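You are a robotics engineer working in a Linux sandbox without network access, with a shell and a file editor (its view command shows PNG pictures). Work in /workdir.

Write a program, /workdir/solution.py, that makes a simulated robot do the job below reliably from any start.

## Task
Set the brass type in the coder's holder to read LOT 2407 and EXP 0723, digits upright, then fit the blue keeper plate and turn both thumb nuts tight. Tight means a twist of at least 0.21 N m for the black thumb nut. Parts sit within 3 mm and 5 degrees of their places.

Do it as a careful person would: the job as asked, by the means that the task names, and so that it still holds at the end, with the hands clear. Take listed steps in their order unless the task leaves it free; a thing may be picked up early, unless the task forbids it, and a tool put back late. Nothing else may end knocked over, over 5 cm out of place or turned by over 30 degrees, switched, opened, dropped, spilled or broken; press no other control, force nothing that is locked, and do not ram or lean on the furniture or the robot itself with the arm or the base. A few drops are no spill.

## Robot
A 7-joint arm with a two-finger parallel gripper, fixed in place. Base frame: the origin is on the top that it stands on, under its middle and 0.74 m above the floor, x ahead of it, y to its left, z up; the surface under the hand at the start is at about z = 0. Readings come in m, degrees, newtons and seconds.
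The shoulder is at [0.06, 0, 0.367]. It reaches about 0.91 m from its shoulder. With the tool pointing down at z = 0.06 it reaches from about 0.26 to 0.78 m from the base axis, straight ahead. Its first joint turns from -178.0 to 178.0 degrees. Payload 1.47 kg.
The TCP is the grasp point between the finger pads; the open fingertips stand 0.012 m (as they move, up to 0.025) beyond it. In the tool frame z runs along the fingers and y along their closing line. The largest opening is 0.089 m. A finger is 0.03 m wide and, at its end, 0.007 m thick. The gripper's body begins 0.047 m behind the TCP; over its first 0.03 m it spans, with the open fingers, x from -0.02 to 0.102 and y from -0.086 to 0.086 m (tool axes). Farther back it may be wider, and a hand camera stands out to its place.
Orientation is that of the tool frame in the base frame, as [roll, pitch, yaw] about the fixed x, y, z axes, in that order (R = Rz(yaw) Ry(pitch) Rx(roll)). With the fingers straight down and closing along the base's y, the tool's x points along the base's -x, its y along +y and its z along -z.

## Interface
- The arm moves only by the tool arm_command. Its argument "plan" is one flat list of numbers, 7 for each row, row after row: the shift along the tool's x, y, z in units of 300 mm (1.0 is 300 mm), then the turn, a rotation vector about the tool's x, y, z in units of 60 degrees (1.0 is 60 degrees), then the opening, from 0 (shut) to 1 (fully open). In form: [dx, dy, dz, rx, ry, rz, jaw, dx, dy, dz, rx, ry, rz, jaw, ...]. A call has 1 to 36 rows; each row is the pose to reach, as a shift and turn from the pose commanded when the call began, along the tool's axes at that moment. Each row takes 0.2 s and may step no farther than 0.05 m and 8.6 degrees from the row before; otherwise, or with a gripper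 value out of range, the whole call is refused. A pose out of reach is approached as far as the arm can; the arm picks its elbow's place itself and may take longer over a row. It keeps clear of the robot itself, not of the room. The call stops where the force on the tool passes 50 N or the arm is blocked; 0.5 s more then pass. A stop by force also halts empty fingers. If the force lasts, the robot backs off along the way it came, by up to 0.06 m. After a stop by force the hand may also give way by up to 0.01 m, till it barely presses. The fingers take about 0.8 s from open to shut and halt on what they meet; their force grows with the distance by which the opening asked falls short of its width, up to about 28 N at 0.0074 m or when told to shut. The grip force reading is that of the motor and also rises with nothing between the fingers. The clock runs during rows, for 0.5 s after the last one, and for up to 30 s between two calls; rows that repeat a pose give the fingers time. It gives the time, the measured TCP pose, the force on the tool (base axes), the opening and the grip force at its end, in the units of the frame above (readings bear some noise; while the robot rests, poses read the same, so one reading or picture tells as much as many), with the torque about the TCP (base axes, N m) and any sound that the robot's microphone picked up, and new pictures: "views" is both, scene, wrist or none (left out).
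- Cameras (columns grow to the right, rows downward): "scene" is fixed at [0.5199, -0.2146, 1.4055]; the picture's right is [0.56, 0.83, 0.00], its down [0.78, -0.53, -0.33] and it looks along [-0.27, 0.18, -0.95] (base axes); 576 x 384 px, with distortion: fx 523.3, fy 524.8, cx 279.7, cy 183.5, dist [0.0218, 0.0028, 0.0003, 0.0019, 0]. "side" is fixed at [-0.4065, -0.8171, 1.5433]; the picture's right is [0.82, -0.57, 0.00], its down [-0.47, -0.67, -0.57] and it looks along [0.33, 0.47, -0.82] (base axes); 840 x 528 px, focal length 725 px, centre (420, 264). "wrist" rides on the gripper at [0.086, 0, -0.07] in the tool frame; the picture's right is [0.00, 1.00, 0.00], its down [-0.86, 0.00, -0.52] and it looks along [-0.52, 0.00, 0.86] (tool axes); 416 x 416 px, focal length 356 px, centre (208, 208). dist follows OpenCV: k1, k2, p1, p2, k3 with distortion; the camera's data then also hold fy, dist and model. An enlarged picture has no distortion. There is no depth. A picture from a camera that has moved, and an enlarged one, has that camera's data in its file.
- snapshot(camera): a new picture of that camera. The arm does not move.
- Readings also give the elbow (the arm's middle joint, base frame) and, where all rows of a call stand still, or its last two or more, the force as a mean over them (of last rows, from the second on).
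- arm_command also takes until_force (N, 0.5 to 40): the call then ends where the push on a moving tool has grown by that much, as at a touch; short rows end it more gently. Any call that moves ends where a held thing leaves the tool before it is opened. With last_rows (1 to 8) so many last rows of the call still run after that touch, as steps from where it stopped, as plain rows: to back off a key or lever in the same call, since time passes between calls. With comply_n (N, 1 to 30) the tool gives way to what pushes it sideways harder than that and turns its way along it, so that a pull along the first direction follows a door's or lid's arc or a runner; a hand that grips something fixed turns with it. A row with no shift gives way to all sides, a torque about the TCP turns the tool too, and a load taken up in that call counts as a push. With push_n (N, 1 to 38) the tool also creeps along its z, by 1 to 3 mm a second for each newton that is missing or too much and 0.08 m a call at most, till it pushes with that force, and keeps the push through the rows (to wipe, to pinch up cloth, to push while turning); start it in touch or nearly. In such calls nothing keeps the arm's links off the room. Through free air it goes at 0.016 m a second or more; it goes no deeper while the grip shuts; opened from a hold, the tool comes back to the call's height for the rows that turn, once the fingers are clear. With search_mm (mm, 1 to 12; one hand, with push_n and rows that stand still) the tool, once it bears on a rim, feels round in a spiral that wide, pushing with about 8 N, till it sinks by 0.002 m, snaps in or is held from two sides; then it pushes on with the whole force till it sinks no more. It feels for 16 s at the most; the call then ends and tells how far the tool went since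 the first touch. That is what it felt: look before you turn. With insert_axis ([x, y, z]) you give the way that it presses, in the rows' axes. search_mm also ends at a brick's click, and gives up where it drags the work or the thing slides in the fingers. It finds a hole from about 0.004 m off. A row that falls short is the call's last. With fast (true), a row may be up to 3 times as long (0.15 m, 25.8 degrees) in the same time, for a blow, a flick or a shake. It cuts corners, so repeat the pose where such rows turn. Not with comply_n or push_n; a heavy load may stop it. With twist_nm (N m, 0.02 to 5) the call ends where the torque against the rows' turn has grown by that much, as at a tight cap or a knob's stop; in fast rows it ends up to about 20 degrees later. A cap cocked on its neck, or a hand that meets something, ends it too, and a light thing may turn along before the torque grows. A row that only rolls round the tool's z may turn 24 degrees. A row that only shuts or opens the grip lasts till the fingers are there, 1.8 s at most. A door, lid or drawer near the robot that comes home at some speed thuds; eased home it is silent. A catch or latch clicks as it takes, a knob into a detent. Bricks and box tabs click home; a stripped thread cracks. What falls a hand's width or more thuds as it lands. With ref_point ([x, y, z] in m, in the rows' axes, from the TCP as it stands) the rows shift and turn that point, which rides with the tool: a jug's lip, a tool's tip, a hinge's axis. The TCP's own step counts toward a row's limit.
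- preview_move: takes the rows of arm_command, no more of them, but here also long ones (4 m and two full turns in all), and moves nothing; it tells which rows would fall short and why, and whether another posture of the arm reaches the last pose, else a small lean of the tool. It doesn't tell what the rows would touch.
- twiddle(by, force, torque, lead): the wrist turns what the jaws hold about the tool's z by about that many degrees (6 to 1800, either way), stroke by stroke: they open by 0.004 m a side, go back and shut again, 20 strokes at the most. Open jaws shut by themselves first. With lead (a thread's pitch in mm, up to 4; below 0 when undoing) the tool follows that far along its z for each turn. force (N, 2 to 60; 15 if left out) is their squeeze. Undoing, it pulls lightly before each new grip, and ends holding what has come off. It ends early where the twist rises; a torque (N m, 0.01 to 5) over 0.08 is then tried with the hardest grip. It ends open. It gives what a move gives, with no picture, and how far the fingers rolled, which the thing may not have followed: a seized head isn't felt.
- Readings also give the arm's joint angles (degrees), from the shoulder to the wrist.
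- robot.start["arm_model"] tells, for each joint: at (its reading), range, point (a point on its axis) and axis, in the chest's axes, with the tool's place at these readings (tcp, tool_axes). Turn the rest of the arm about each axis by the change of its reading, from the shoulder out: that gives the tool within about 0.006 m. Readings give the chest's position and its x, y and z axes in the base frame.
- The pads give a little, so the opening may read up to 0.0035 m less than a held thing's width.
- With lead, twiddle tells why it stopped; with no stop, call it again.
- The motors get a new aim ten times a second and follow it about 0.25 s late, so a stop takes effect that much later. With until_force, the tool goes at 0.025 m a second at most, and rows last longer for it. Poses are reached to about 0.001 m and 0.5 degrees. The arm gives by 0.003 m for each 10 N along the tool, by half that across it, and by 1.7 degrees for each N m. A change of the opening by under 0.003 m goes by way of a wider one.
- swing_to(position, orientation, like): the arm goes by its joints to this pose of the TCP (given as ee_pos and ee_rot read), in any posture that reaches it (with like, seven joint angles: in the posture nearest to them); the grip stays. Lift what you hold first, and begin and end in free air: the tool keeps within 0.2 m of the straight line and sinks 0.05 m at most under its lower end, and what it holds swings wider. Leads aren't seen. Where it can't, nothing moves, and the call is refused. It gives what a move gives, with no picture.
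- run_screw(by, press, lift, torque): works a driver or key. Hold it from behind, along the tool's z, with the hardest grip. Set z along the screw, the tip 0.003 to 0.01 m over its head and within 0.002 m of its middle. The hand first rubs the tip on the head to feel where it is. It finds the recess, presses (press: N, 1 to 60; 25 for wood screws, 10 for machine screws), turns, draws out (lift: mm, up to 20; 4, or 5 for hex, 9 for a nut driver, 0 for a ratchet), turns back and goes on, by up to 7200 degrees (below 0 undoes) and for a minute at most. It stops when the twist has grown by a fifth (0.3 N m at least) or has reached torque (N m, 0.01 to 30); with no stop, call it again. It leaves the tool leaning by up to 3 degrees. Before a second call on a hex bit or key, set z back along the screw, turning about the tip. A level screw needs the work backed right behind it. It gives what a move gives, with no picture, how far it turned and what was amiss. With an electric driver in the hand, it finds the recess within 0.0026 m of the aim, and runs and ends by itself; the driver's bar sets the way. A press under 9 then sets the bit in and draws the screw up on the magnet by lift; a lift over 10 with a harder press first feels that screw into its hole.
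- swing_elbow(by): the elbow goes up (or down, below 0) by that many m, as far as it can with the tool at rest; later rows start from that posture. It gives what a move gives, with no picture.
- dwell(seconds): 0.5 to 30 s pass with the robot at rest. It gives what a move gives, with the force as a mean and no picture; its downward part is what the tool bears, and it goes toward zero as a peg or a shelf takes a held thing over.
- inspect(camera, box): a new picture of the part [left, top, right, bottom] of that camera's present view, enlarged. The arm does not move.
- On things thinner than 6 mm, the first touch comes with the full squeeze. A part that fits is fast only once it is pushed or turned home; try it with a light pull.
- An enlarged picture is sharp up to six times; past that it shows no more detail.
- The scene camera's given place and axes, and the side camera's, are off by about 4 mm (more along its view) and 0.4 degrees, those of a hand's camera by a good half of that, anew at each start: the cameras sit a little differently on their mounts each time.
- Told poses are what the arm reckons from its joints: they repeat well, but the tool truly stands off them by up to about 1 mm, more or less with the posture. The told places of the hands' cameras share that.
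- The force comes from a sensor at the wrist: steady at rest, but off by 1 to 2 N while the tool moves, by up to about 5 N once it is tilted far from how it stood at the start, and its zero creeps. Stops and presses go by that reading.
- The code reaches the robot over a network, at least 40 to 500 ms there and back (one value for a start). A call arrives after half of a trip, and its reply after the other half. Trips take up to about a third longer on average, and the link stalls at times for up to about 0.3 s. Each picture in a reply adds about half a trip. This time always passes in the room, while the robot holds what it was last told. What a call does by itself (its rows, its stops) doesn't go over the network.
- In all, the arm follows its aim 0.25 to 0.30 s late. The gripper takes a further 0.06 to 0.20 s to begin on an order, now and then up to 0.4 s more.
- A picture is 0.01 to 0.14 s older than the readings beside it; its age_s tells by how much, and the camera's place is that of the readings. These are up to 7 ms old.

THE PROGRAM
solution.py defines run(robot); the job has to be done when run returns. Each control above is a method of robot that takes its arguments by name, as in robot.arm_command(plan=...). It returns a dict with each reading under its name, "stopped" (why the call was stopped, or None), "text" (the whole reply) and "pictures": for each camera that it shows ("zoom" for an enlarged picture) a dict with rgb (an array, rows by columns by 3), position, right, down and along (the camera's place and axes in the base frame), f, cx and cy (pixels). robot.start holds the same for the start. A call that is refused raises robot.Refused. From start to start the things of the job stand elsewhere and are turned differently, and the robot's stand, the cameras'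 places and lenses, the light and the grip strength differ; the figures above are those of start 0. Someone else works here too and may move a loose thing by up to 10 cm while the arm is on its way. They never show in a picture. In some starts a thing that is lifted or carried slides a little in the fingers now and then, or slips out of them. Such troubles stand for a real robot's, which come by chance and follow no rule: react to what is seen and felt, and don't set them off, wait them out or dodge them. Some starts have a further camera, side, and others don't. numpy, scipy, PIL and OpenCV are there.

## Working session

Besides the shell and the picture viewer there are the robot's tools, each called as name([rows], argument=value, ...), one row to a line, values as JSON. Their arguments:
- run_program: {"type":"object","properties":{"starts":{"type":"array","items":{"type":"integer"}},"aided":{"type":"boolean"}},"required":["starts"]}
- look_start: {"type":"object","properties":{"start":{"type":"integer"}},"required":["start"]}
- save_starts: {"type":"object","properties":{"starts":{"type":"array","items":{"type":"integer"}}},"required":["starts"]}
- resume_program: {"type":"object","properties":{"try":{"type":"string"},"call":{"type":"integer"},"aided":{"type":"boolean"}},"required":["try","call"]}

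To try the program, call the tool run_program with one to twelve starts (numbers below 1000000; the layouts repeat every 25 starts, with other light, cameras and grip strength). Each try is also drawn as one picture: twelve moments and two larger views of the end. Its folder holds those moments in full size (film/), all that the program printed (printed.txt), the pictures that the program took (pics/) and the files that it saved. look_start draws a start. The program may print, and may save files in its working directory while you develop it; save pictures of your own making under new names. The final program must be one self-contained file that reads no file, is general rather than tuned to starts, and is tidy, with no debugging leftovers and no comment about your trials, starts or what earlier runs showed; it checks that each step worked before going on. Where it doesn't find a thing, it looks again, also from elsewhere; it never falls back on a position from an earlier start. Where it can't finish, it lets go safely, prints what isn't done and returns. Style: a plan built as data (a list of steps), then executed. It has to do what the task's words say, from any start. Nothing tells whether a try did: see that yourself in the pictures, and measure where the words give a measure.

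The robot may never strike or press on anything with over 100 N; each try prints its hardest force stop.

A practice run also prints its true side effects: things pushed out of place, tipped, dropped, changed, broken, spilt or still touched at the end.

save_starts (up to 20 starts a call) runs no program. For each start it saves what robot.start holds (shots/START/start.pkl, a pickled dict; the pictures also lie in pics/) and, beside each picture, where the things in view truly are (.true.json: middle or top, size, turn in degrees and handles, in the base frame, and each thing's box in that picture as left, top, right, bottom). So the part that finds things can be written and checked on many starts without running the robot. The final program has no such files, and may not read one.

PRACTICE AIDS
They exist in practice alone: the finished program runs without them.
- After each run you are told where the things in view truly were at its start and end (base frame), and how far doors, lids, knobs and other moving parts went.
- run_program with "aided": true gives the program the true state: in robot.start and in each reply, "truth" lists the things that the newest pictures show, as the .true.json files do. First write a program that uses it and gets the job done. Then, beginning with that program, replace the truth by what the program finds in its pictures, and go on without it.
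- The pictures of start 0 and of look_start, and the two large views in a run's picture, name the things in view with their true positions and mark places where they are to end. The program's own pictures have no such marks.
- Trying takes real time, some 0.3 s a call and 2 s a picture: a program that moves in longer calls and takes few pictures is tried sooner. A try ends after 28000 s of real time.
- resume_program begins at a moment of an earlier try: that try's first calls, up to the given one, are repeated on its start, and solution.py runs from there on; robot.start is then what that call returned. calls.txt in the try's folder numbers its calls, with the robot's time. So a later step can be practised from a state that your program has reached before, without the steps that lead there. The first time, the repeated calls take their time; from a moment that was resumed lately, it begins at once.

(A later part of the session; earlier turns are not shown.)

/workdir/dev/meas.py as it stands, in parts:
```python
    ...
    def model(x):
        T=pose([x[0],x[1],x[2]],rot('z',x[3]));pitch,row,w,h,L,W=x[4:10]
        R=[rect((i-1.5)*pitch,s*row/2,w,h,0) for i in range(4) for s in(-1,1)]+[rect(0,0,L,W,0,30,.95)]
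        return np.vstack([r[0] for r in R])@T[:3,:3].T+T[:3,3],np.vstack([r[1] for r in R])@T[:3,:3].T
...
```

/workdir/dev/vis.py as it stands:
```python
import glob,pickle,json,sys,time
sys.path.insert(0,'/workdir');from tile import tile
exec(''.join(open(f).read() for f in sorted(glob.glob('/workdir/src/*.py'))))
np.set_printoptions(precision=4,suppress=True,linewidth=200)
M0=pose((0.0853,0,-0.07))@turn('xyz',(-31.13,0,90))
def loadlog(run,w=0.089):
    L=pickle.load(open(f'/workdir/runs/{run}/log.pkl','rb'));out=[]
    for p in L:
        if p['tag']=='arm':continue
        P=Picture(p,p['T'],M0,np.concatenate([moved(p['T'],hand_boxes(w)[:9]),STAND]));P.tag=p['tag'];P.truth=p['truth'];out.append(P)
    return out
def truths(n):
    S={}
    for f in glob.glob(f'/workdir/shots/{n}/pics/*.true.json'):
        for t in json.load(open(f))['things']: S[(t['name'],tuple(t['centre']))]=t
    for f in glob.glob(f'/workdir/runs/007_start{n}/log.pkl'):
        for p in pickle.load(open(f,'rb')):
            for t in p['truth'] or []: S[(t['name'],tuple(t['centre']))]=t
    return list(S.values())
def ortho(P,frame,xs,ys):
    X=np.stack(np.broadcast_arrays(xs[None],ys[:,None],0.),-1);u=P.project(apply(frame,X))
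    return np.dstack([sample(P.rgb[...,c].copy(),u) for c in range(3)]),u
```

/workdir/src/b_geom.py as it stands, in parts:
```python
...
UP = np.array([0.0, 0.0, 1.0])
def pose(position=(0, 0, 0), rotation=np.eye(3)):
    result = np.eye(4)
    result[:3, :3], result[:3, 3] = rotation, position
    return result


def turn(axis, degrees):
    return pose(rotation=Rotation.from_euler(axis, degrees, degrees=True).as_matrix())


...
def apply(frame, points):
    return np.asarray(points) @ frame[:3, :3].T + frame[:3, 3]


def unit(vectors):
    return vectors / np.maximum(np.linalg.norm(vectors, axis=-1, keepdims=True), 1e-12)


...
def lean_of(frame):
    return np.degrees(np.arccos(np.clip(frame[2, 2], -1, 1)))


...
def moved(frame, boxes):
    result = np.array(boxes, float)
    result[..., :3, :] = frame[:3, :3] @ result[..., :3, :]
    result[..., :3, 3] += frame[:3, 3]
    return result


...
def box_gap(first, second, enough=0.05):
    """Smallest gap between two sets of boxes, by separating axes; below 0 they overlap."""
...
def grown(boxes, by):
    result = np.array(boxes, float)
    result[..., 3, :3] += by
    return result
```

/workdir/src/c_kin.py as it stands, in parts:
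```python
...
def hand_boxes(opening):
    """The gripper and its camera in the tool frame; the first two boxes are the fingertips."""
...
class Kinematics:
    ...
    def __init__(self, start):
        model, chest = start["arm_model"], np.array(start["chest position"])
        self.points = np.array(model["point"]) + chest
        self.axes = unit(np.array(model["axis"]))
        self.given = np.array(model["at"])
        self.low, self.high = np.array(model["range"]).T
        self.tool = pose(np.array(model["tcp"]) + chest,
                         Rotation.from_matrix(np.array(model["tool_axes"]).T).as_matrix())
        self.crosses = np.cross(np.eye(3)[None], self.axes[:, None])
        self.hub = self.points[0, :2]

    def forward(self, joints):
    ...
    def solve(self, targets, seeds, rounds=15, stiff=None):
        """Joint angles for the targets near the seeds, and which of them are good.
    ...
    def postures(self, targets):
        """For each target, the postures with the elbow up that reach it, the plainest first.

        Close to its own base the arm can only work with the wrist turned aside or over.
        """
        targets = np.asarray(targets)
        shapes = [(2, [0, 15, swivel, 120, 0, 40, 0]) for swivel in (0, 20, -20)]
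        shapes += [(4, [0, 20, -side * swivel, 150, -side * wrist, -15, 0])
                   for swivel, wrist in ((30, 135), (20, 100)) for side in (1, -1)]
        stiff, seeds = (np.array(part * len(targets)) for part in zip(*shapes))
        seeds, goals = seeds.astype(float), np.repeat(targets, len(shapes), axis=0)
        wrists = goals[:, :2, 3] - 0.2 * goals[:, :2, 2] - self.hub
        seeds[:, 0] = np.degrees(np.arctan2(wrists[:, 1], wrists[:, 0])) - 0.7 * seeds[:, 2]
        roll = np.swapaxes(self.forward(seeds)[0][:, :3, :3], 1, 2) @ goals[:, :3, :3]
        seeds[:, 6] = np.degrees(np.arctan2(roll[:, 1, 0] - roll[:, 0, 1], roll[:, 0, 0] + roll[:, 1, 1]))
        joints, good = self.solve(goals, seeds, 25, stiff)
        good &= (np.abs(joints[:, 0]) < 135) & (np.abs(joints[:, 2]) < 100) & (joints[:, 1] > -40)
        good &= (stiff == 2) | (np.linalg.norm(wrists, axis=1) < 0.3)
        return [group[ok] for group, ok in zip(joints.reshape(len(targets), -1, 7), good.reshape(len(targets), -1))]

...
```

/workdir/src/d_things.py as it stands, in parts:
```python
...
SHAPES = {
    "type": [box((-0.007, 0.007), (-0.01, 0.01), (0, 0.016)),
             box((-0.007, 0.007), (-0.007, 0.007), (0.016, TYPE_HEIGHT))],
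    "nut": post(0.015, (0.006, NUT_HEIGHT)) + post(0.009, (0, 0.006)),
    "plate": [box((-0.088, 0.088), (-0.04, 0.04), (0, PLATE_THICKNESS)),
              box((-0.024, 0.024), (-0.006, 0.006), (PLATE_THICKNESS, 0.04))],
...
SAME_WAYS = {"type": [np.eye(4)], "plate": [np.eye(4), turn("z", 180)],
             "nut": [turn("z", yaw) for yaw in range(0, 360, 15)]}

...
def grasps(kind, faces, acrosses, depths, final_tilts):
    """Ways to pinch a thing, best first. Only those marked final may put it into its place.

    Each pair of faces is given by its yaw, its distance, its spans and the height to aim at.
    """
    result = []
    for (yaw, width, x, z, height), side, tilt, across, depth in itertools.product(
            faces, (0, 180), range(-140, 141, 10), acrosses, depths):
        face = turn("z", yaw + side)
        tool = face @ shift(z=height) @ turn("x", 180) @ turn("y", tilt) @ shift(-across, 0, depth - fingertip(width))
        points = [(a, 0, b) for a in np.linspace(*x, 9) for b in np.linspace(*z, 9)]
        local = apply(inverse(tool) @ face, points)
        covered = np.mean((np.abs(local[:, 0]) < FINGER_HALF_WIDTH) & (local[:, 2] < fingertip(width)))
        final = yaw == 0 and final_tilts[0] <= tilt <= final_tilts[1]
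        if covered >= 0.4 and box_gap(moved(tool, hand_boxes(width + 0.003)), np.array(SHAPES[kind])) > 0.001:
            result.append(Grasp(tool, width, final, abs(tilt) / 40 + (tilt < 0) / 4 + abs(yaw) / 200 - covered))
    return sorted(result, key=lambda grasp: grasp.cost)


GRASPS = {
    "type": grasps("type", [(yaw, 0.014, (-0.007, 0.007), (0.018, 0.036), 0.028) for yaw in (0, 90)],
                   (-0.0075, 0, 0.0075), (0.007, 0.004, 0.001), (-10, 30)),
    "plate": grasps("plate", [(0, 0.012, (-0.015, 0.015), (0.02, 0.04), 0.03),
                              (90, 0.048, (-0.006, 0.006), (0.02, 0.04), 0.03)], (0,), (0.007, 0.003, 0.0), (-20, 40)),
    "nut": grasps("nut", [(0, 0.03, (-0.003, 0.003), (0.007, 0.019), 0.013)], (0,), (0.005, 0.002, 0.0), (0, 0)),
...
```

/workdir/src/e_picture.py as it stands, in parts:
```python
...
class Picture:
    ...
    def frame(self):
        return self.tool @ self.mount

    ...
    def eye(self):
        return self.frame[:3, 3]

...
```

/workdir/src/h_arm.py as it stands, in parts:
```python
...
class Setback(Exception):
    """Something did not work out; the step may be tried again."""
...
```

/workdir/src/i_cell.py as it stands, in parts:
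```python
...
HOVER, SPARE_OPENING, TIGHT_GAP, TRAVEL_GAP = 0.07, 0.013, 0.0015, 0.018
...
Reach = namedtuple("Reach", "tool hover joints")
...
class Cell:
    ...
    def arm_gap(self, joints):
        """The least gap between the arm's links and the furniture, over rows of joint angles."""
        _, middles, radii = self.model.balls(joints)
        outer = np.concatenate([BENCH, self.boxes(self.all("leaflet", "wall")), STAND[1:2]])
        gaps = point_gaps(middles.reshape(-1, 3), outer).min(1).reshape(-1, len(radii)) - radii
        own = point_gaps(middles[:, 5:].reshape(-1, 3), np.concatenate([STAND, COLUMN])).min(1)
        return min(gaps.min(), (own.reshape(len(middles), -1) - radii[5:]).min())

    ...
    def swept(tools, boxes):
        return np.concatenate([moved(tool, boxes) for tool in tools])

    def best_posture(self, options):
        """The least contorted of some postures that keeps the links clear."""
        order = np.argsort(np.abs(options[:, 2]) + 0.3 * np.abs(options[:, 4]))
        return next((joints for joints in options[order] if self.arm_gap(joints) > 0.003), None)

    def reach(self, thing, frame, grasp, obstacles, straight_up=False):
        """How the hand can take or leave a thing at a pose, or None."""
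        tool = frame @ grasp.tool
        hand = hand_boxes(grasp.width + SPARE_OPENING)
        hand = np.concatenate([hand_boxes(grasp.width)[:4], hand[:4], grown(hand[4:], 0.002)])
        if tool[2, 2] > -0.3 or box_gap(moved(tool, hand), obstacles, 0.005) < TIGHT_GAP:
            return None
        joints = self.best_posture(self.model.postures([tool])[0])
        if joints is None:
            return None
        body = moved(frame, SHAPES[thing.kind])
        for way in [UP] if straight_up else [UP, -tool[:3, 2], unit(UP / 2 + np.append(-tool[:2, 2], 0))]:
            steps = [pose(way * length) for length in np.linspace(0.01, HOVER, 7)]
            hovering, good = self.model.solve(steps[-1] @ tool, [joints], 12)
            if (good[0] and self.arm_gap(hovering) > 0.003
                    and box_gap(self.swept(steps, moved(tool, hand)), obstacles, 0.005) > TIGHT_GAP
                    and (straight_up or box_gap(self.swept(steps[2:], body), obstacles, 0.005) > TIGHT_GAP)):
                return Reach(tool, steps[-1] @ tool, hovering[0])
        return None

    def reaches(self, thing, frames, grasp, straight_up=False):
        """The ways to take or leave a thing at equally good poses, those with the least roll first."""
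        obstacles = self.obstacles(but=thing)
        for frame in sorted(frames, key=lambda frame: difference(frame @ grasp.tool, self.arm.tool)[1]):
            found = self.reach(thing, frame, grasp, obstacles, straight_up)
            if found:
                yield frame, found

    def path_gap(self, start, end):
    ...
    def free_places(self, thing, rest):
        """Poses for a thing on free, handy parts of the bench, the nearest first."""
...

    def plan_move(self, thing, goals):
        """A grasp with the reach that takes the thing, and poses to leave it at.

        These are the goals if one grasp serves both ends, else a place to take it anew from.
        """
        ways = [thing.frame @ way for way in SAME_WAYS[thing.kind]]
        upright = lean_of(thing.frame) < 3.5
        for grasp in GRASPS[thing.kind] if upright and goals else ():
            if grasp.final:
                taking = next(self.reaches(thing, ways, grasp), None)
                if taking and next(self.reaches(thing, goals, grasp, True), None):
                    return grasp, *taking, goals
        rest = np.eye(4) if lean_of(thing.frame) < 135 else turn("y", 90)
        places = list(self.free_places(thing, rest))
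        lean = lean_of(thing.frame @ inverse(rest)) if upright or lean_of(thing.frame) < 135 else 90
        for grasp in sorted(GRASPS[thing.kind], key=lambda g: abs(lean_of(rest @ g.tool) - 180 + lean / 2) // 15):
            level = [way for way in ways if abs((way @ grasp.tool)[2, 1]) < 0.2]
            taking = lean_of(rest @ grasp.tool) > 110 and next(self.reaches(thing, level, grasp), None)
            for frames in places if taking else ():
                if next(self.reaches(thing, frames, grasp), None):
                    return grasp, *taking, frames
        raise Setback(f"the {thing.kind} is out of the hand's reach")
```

run_program(starts=[0])

```text
start 0: the program ran to its end; ended at 72 s after 39 calls; force stops 0; side effects: none; picture: runs/011_start0/film.png
truly, at the start (base frame, m): brass number zero middle [0.384, 0.064, 0.018], turned 18.0 degrees; brass number zero middle [0.428, 0.217, 0.018], turned 39.0 degrees; brass number two middle [0.387, 0.276, 0.018], turned 99.0 degrees; brass number two middle [0.398, 0.136, 0.018], turned 70.0 degrees; brass number three middle [0.298, 0.241, 0.022], turned 91.0 degrees; brass number four middle [0.371, 0.018, 0.018], turned -76.0 degrees; brass number seven middle [0.168, 0.359, 0.018], turned 137.0 degrees; brass number seven middle [0.122, 0.355, 0.018], turned 85.0 degrees; blue keeper plate middle [0.36, -0.331, 0.02], turned -76.0 degrees; black thumb nut middle [0.382, -0.034, 0.01], turned -38.0 degrees; black thumb nut middle [0.106, -0.317, 0.01], turned -41.0 degrees; leaflet middle [0.55, -0.032, 0.133], turned -90.0 degrees
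truly, at the end (base frame, m): brass number zero middle [0.384, 0.064, 0.018], turned 18.0 degrees; brass number zero middle [0.428, 0.217, 0.018], turned 39.0 degrees; brass number two middle [0.387, 0.276, 0.018], turned 99.0 degrees; brass number two middle [0.398, 0.136, 0.018], turned 70.0 degrees; brass number three middle [0.298, 0.241, 0.022], turned 91.0 degrees; brass number four middle [0.371, 0.018, 0.018], turned -76.0 degrees; brass number seven middle [0.168, 0.359, 0.018], turned 137.0 degrees; brass number seven middle [0.122, 0.355, 0.018], turned 85.0 degrees; blue keeper plate middle [0.36, -0.331, 0.02], turned -76.0 degrees; black thumb nut middle [0.382, -0.034, 0.01], turned -38.0 degrees; black thumb nut middle [0.106, -0.317, 0.01], turned -41.0 degrees; leaflet middle [0.55, -0.032, 0.133], turned -90.0 degrees; brass number five middle [0.266, 0.15, 0.022], turned -93.0 degrees; brass number six middle [0.214, 0.149, 0.022], turned -88.0 degrees; brass number one middle [0.317, 0.198, 0.022], turned -84.0 degrees; brass number eight middle [0.213, 0.195, 0.022], turned -90.0 degrees
0.4  0.6] 0.1 [65, -93, -83, 160, -84, 95, -44] 1.9 
[[  67.   34.  -96.  141. -135.  -52.   29.]
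 [ -86.   34.   96.  141.  135.  -52.  132.]]
 [360. -45. 250.] err [-0.7 -0.3  0.3] 0.2 [75, -88, -64, 149, -66, 101, -43] 1.9 
[ True]
swing [  66.   13.  -83.  128. -163.  -52.   62.] -> [66, 14, -84, 128, -162, -52, 61] [-0.1 -0.2  0.1]
 [275. -45. 130.] err [ 0.1 -0.5 -0.1] 0.6 [54, 15, -77, 152, -148, -29, 39] 2.2 
 [275. -45.  75.] err [-0.3  0.1  0.3] 0.2 [24, 20, -50, 155, -127, -19, 14] 1.3 
 [275. -45. 130.] err [-0.6  0.1 -0.8] 0.2 [54, 14, -77, 152, -148, -28, 39] 1.3 
 [251. -45. 130.] err [ 0.2 -0.2  0. ] 0.2 [65, 11, -88, 156, -155, -26, 44] 1.0 
 [251. -45. 100.] err [ 0.7 -0.4  0.2] 0.2 [40, 14, -66, 158, -141, -21, 28] 1.1 
 [251. -45.  75.] err [-0.5  0.3  0.2] 0.2 [22, 16, -51, 160, -128, -15, 12] 2.5 
 [251. -45. 130.] err [ 0.5 -0.1 -0.3] 0.6 [63, 10, -86, 156, -156, -25, 45] 1.2 
 [225. -45. 130.] err [-0.3 -0.1  0.4] 0.2 [84, 12, -110, 161, -154, -25, 40] 1.1 
 [225. -45.  75.] err [-0.6 -0.3 -1. ] 0.4 [21, 12, -54, 166, -126, -12, 4] 1.2 
 [225. -45. 130.] err [0.3 0.3 0.4] 0.4 [84, 11, -110, 161, -153, -25, 39] 1.4 
 [330. -45. 150.] err [-0.1 -0.4  0.2] 0.2 [52, 24, -74, 142, -140, -38, 36] 1.9 
[[  29.   21.  -51.  149. -135.  -24.   27.]
 [ -50.   21.   52.  149.  135.  -24.  132.]
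 [  53.   49.  -79.  156. -101.  -49.   -4.]
 [ -74.   49.   79.  156.  101.  -49.  163.]]
 [360. -45. 250.] err [-0.4 -0.4  0.4] 0.1 [68, 23, -92, 129, -151, -55, 49] 1.9 
[ True]
swing [-83.  13.  83. 128. 163. -52. 101.] -> [-82, 13, 83, 128, 163, -52, 101] [0.  0.2 0. ]
 [275. -45. 130.] err [-0.1 -0.2  0.2] 0.4 [-78, 14, 76, 152, 150, -28, 114] 2.2 
 [275. -45.  75.] err [-0.1  0.5 -0.7] 0.5 [-46, 20, 48, 155, 128, -19, 140] 1.3 
 [275. -45. 130.] err [-0.4 -1.1  0. ] 0.1 [-76, 13, 74, 152, 152, -28, 113] 1.3 
 [251. -45. 130.] err [0.8 0.8 0.5] 0.1 [-91, 10, 86, 156, 156, -26, 108] 1.1 
 [251. -45. 100.] err [-0.6  0.2 -0.4] 0.2 [-65, 14, 64, 158, 142, -20, 125] 1.0 
 [251. -45.  75.] err [-0.3 -0.1  0.4] 0.1 [-47, 16, 49, 160, 129, -15, 141] 2.5 
 [251. -45. 130.] err [0.1 0.1 0.4] 0.2 [-92, 10, 88, 156, 155, -26, 109] 1.3 
 [225. -45. 130.] err [ 0.1 -0.5 -0.5] 0.4 [-123, 7, 114, 160, 164, -23, 96] 1.4 
 [225. -45.  75.] err [ 0.2 -0.5 54.6] 0.2 [-123, 7, 114, 160, 164, -23, 96] 0.9 
 [225. -45. 130.] err [-0.2  0.9 -0.5] 0.3 [-123, 7, 114, 160, 164, -23, 96] 0.9 
 [330. -45. 150.] err [-0.3 -0.7 -0.3] 0.4 [-63, 19, 64, 140, 150, -36, 114] 1.9
```

```bash
cd /workdir && head -14 runs/011_start0/printed.txt | cut -c1-150
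```

```text
swing [ -9. -27.  -0. 166.  -0.  42. -99.] -> [-9, -27, -1, 166, -1, 42, -99] [ 0.  -0.3  0.3]
 [275. -45. 130.] err [-0.2  0.4 -0.3] 0.3 [-10, -23, -3, 179, -2, 25, -101] 1.7 
 [275. -45.  75.] err [-0.2  0.2 -0.1] 0.1 [-9, 0, -3, 178, -1, 3, -101] 1.2 
 [275. -45. 130.] err [-0.1  0.2 -0.2] 0.1 [-10, -24, -3, 179, -3, 24, -100] 1.3 
 [251. -45. 130.] err [0.2 0.4 0.5] 0.1 [16, -38, -50, 181, -51, 38, -73] 1.5 
 [251. -45. 100.] err [ 0.3 -0.7 -0.4] 0.2 [21, -20, -56, 180, -55, 20, -70] 1.1 
 [251. -45.  75.] err [-0.8  0.6 -0.2] 0.0 [29, -3, -59, 179, -48, 3, -73] 2.4 
 [251. -45. 130.] err [ 0.  -0.6  0.5] 0.1 [18, -39, -53, 180, -53, 39, -72] 1.4 
 [225. -45. 130.] err [2.6 0.2 0.1] 0.4 [29, -99, -89, 181, -88, 99, -60] 2.2 
 [225. -45.  75.] err [ 2.6 -0.1 55. ] 0.4 [29, -99, -89, 181, -88, 99, -60] 0.9 
 [225. -45. 130.] err [2.6 0.  0.1] 0.4 [29, -99, -89, 181, -88, 99, -60] 1.0 
 [330. -45. 150.] err [ 0.8 -0.4  0.6] 0.1 [65, -93, -83, 160, -84, 95, -44] 1.9 
[[  67.   34.  -96.  141. -135.  -52.   29.]
 [ -86.   34.   96.  141.  135.  -52.  132.]]
```

```bash
cd /workdir
python3 - <<'E'
s=open('src/c_kin.py').read()
s=s.replace("(np.abs(joints[:, 2]) < 100)","(np.abs(joints[:, 2]) < 115)")
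s=s.replace("for swivel, wrist in ((30, 135), (20, 100)) for side in (1, -1)]","for swivel, wrist in ((40, 140), (20, 110)) for side in (1, -1)]")
s=s.replace("        self.hub = self.points[0, :2]\n","        self.hub, self.shoulder = self.points[0, :2], self.points[1]\n")
open('src/c_kin.py','w').write(s)
s=open('src/i_cell.py').read()
a=s.index('    def best_posture');b=s.index('    def reaches(')
s=s[:a]+'''    def reach(self, thing, frame, grasp, obstacles, straight_up=False):
        """How the hand can take or leave a thing at a pose, or None."""
        tool = frame @ grasp.tool
        if np.linalg.norm(apply(tool, -0.27 * UP) - self.model.shoulder) > 0.72:
            return None
        hand = hand_boxes(grasp.width + SPARE_OPENING)
        hand = moved(tool, np.concatenate([hand_boxes(grasp.width)[:4], hand[:4], grown(hand[4:], 0.002)]))
        if box_gap(hand, obstacles, 0.005) < TIGHT_GAP:
            return None
        postures = [joints for joints in self.model.postures([tool])[0] if self.arm_gap(joints) > 0.003]
        body = moved(frame, SHAPES[thing.kind])
        ways = [UP, -tool[:3, 2], unit(UP / 2 - tool[:3, 2] * (1, 1, 0))]
        for way in ways[:1 if straight_up else 3] if postures else ():
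            steps = [pose(way * length) for length in np.linspace(0.01, HOVER, 7)]
            if box_gap(self.swept(steps, hand), obstacles, 0.005) < TIGHT_GAP:
                continue
            if not straight_up and box_gap(self.swept(steps[2:], body), obstacles, 0.005) < TIGHT_GAP:
                continue
            joints, good = postures, True
            for step in steps[::2]:
                joints, fine = self.model.solve(step @ tool, joints, 6)
                good &= fine
            for posture in joints[good]:
                if self.arm_gap(posture) > 0.003:
                    return Reach(tool, steps[-1] @ tool, posture)
        return None

'''+s[b:]
a=s.index('    def plan_move')
s=s[:a]+'''    def plan_move(self, thing, goals):
        """A grasp, the reach that takes the thing with it, and poses to leave the thing at.

        These are the goals if one grasp serves both ends, else a place to take it anew from.
        """
        ways = [thing.frame @ way for way in SAME_WAYS[thing.kind]]
        for grasp in GRASPS[thing.kind] if lean_of(thing.frame) < 12 and goals else ():
            taking = grasp.final and next(self.reaches(thing, ways, grasp), None)
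            if taking and next(self.reaches(thing, goals, grasp, True), None):
                return grasp, *taking, goals
        halfway = [turn("y", 90)] if lean_of(thing.frame) > 135 else []
        for rest in [np.eye(4), *halfway, pose(rotation=thing.frame[:3, :3])]:
            places = list(self.free_places(thing, rest))
            options = []
            for grasp in GRASPS[thing.kind]:
                level = [way for way in ways if abs((way @ grasp.tool)[2, 1]) < 0.2 and lean_of(way @ grasp.tool) > 115]
                if level and abs((rest @ grasp.tool)[2, 1]) < 0.2 and lean_of(rest @ grasp.tool) > 115:
                    options.append((min(lean_of(level[0] @ grasp.tool), lean_of(rest @ grasp.tool)) // 14, grasp, level))
            for _, grasp, level in sorted(options, key=lambda option: -option[0]):
                taking = next(self.reaches(thing, level, grasp), None)
                for frames in places if taking else ():
                    if next(self.reaches(thing, frames, grasp), None):
                        return grasp, *taking, frames
        raise Setback(f"the {thing.kind} is out of the hand's reach")
'''
open('src/i_cell.py','w').write(s)
s=open('src/d_things.py').read()
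s=s.replace('range(0, 360, 15)]}','range(0, 360, 20)]}')
s=s.replace("for (yaw, width, x, z, height), side, tilt, across, depth in itertools.product(\n            faces, (0, 180),","sides = (0, 180) if len(SAME_WAYS[kind]) == 1 else (0,)\n    for (yaw, width, x, z, height), side, tilt, across, depth in itertools.product(\n            faces, sides,")
open('src/d_things.py','w').write(s)
E
python3 -W ignore dev/t3.py $(seq 0 11) > /tmp/a.txt 2>&1 & python3 -W ignore dev/t3.py $(seq 12 24) > /tmp/b.txt 2>&1; wait; cat /tmp/a.txt /tmp/b.txt | cut -c1-260 | sed 's/\[[^]]*\] //' | tr -d '|'
```

```text
import 1.3221981525421143 {'type': (752, 86), 'plate': (108, 21), 'nut': (87, 3)}
0 0.62 0  0  0  0  0+*  0  0+*  0  0 FAIL there is no clear way for the arm [ 0.36  -0.331]  0  0 3.1
1 0.84 0*  0  0  0  0  0  0+*  0  30  10>0  0 2.8
2 0.8 0  0  0  10>0  0  0  20  0  0  0  0 2.8
3 0.83 0*  0  0  0  -30+**>0   FAIL the type is out of the hand's reach [ 0.156 -0.044]  -20+>0*  0+  0**  0+  0 4.6
4 0.82 0  0  0  0+*  0*  0+*  0  0 FAIL there is no clear way for the arm [0.31  0.424]  0 FAIL there is no clear way for the arm [ 0.222 -0.412]  0  0+ 3.3
5 0.8 0  0  10>0  0  0  0  0  0  0  -10>0  0+* 4.0
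6 0.72 0  0  10  0>0  0+  0  0  0  0  0  0* 3.3
7 0.86 0  0  0+*  0  0  20>0  20>0  0  0  0  0 3.3
8 0.81 0  0  0  0+*  0+**>0 FAIL there is no clear way for the arm [0.3751 0.0556]  0*  0++  0  0*  0+*  0 3.6
9 0.79 10  40>0  0  0  0  0  0  0  0**  -20+*>0  0 3.2
10 0.86 0  0+*  0  0  0  0+*  0+*>0  0  0  0  0 2.7
11 0.86 0+  0  0  0+*  0*  0+*  40 FAIL there is no clear way for the arm [0.169 0.086]  0*  0+ FAIL there is no clear way for the arm [ 0.428 -0.332]  0  0* 4.1
import 1.3279247283935547 {'type': (752, 86), 'plate': (108, 21), 'nut': (87, 3)}
12 0.8 0+*  0  0  0  0  0  0  0  0  0  10>0 2.6
13 0.79 0+  0  0  0  0  0  0  0+*  0  0  0 2.6
14 0.84 0  0  0  0  0  0+*  0+**  0  0  0  0 2.4
15 0.85 0  10++ FAIL there is no clear way for the arm [0.032 0.251]  0++*  0  0  0  0  0  20>0  0  0 3.8
16 0.84 0  0  -80+*>60+>0+*  0+*  0 FAIL there is no clear way for the arm [0.195 0.182]  0  0  10+*  20  0  0 3.4
17 0.88 0  0  0  10>0  0  0  0  0  0  0  0 2.4
18 0.88 20++*  10+*>0  0  0  0+**  0++**  0++  0  0*  0+  0+ 4.5
19 0.61 0  0  0  0  0+  0  0  0*  0+  0*  0 2.8
20 0.8 0  0  0  0  0  30>0  0  0  0  0  0 2.8
21 0.85 10  0  0  0  0  0  10>0  0  30*>0  0  0 3.1
22 0 0  0  30>0  0  0  0  0  10+>0  0  0  0 3.4
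23 0.81 10+*>0  20+*>0  0  0  0  0  0>0  0++ FAIL there is no clear way for the arm [0.265 0.201]  20 FAIL there is no clear way for the arm [ 0.748 -0.358]  0 FAIL there is no clear way for the arm [ 0.614 -0.372]  0++ 5.6
24 0.85 0+  0  0  0  0  0  0  0  0  0  0+* 2.3
```

```bash
cd /workdir; ls; ls src dev; wc -l src/*.py
```

```text
dev
k0.py
mont.py
pics
runs
shots
solution.py
src
start0
tile.py
dev:
digits.txt
e1.py
e2.py
e3.py
e4.py
e5.py
e6.py
font.txt
lib0.py
m2.py
m3.py
meas.py
mos.py
ov.py
sp.pkl
t1.py
t2.py
t3.py
vis.py
x1.pkl

src:
a_head.py
b_geom.py
c_kin.py
d_things.py
e_picture.py
f_patterns.py
g_small.py
h_arm.py
i_cell.py
   15 src/a_head.py
  128 src/b_geom.py
  111 src/c_kin.py
   78 src/d_things.py
  164 src/e_picture.py
   75 src/f_patterns.py
  150 src/g_small.py
   72 src/h_arm.py
  188 src/i_cell.py
  981 total
```

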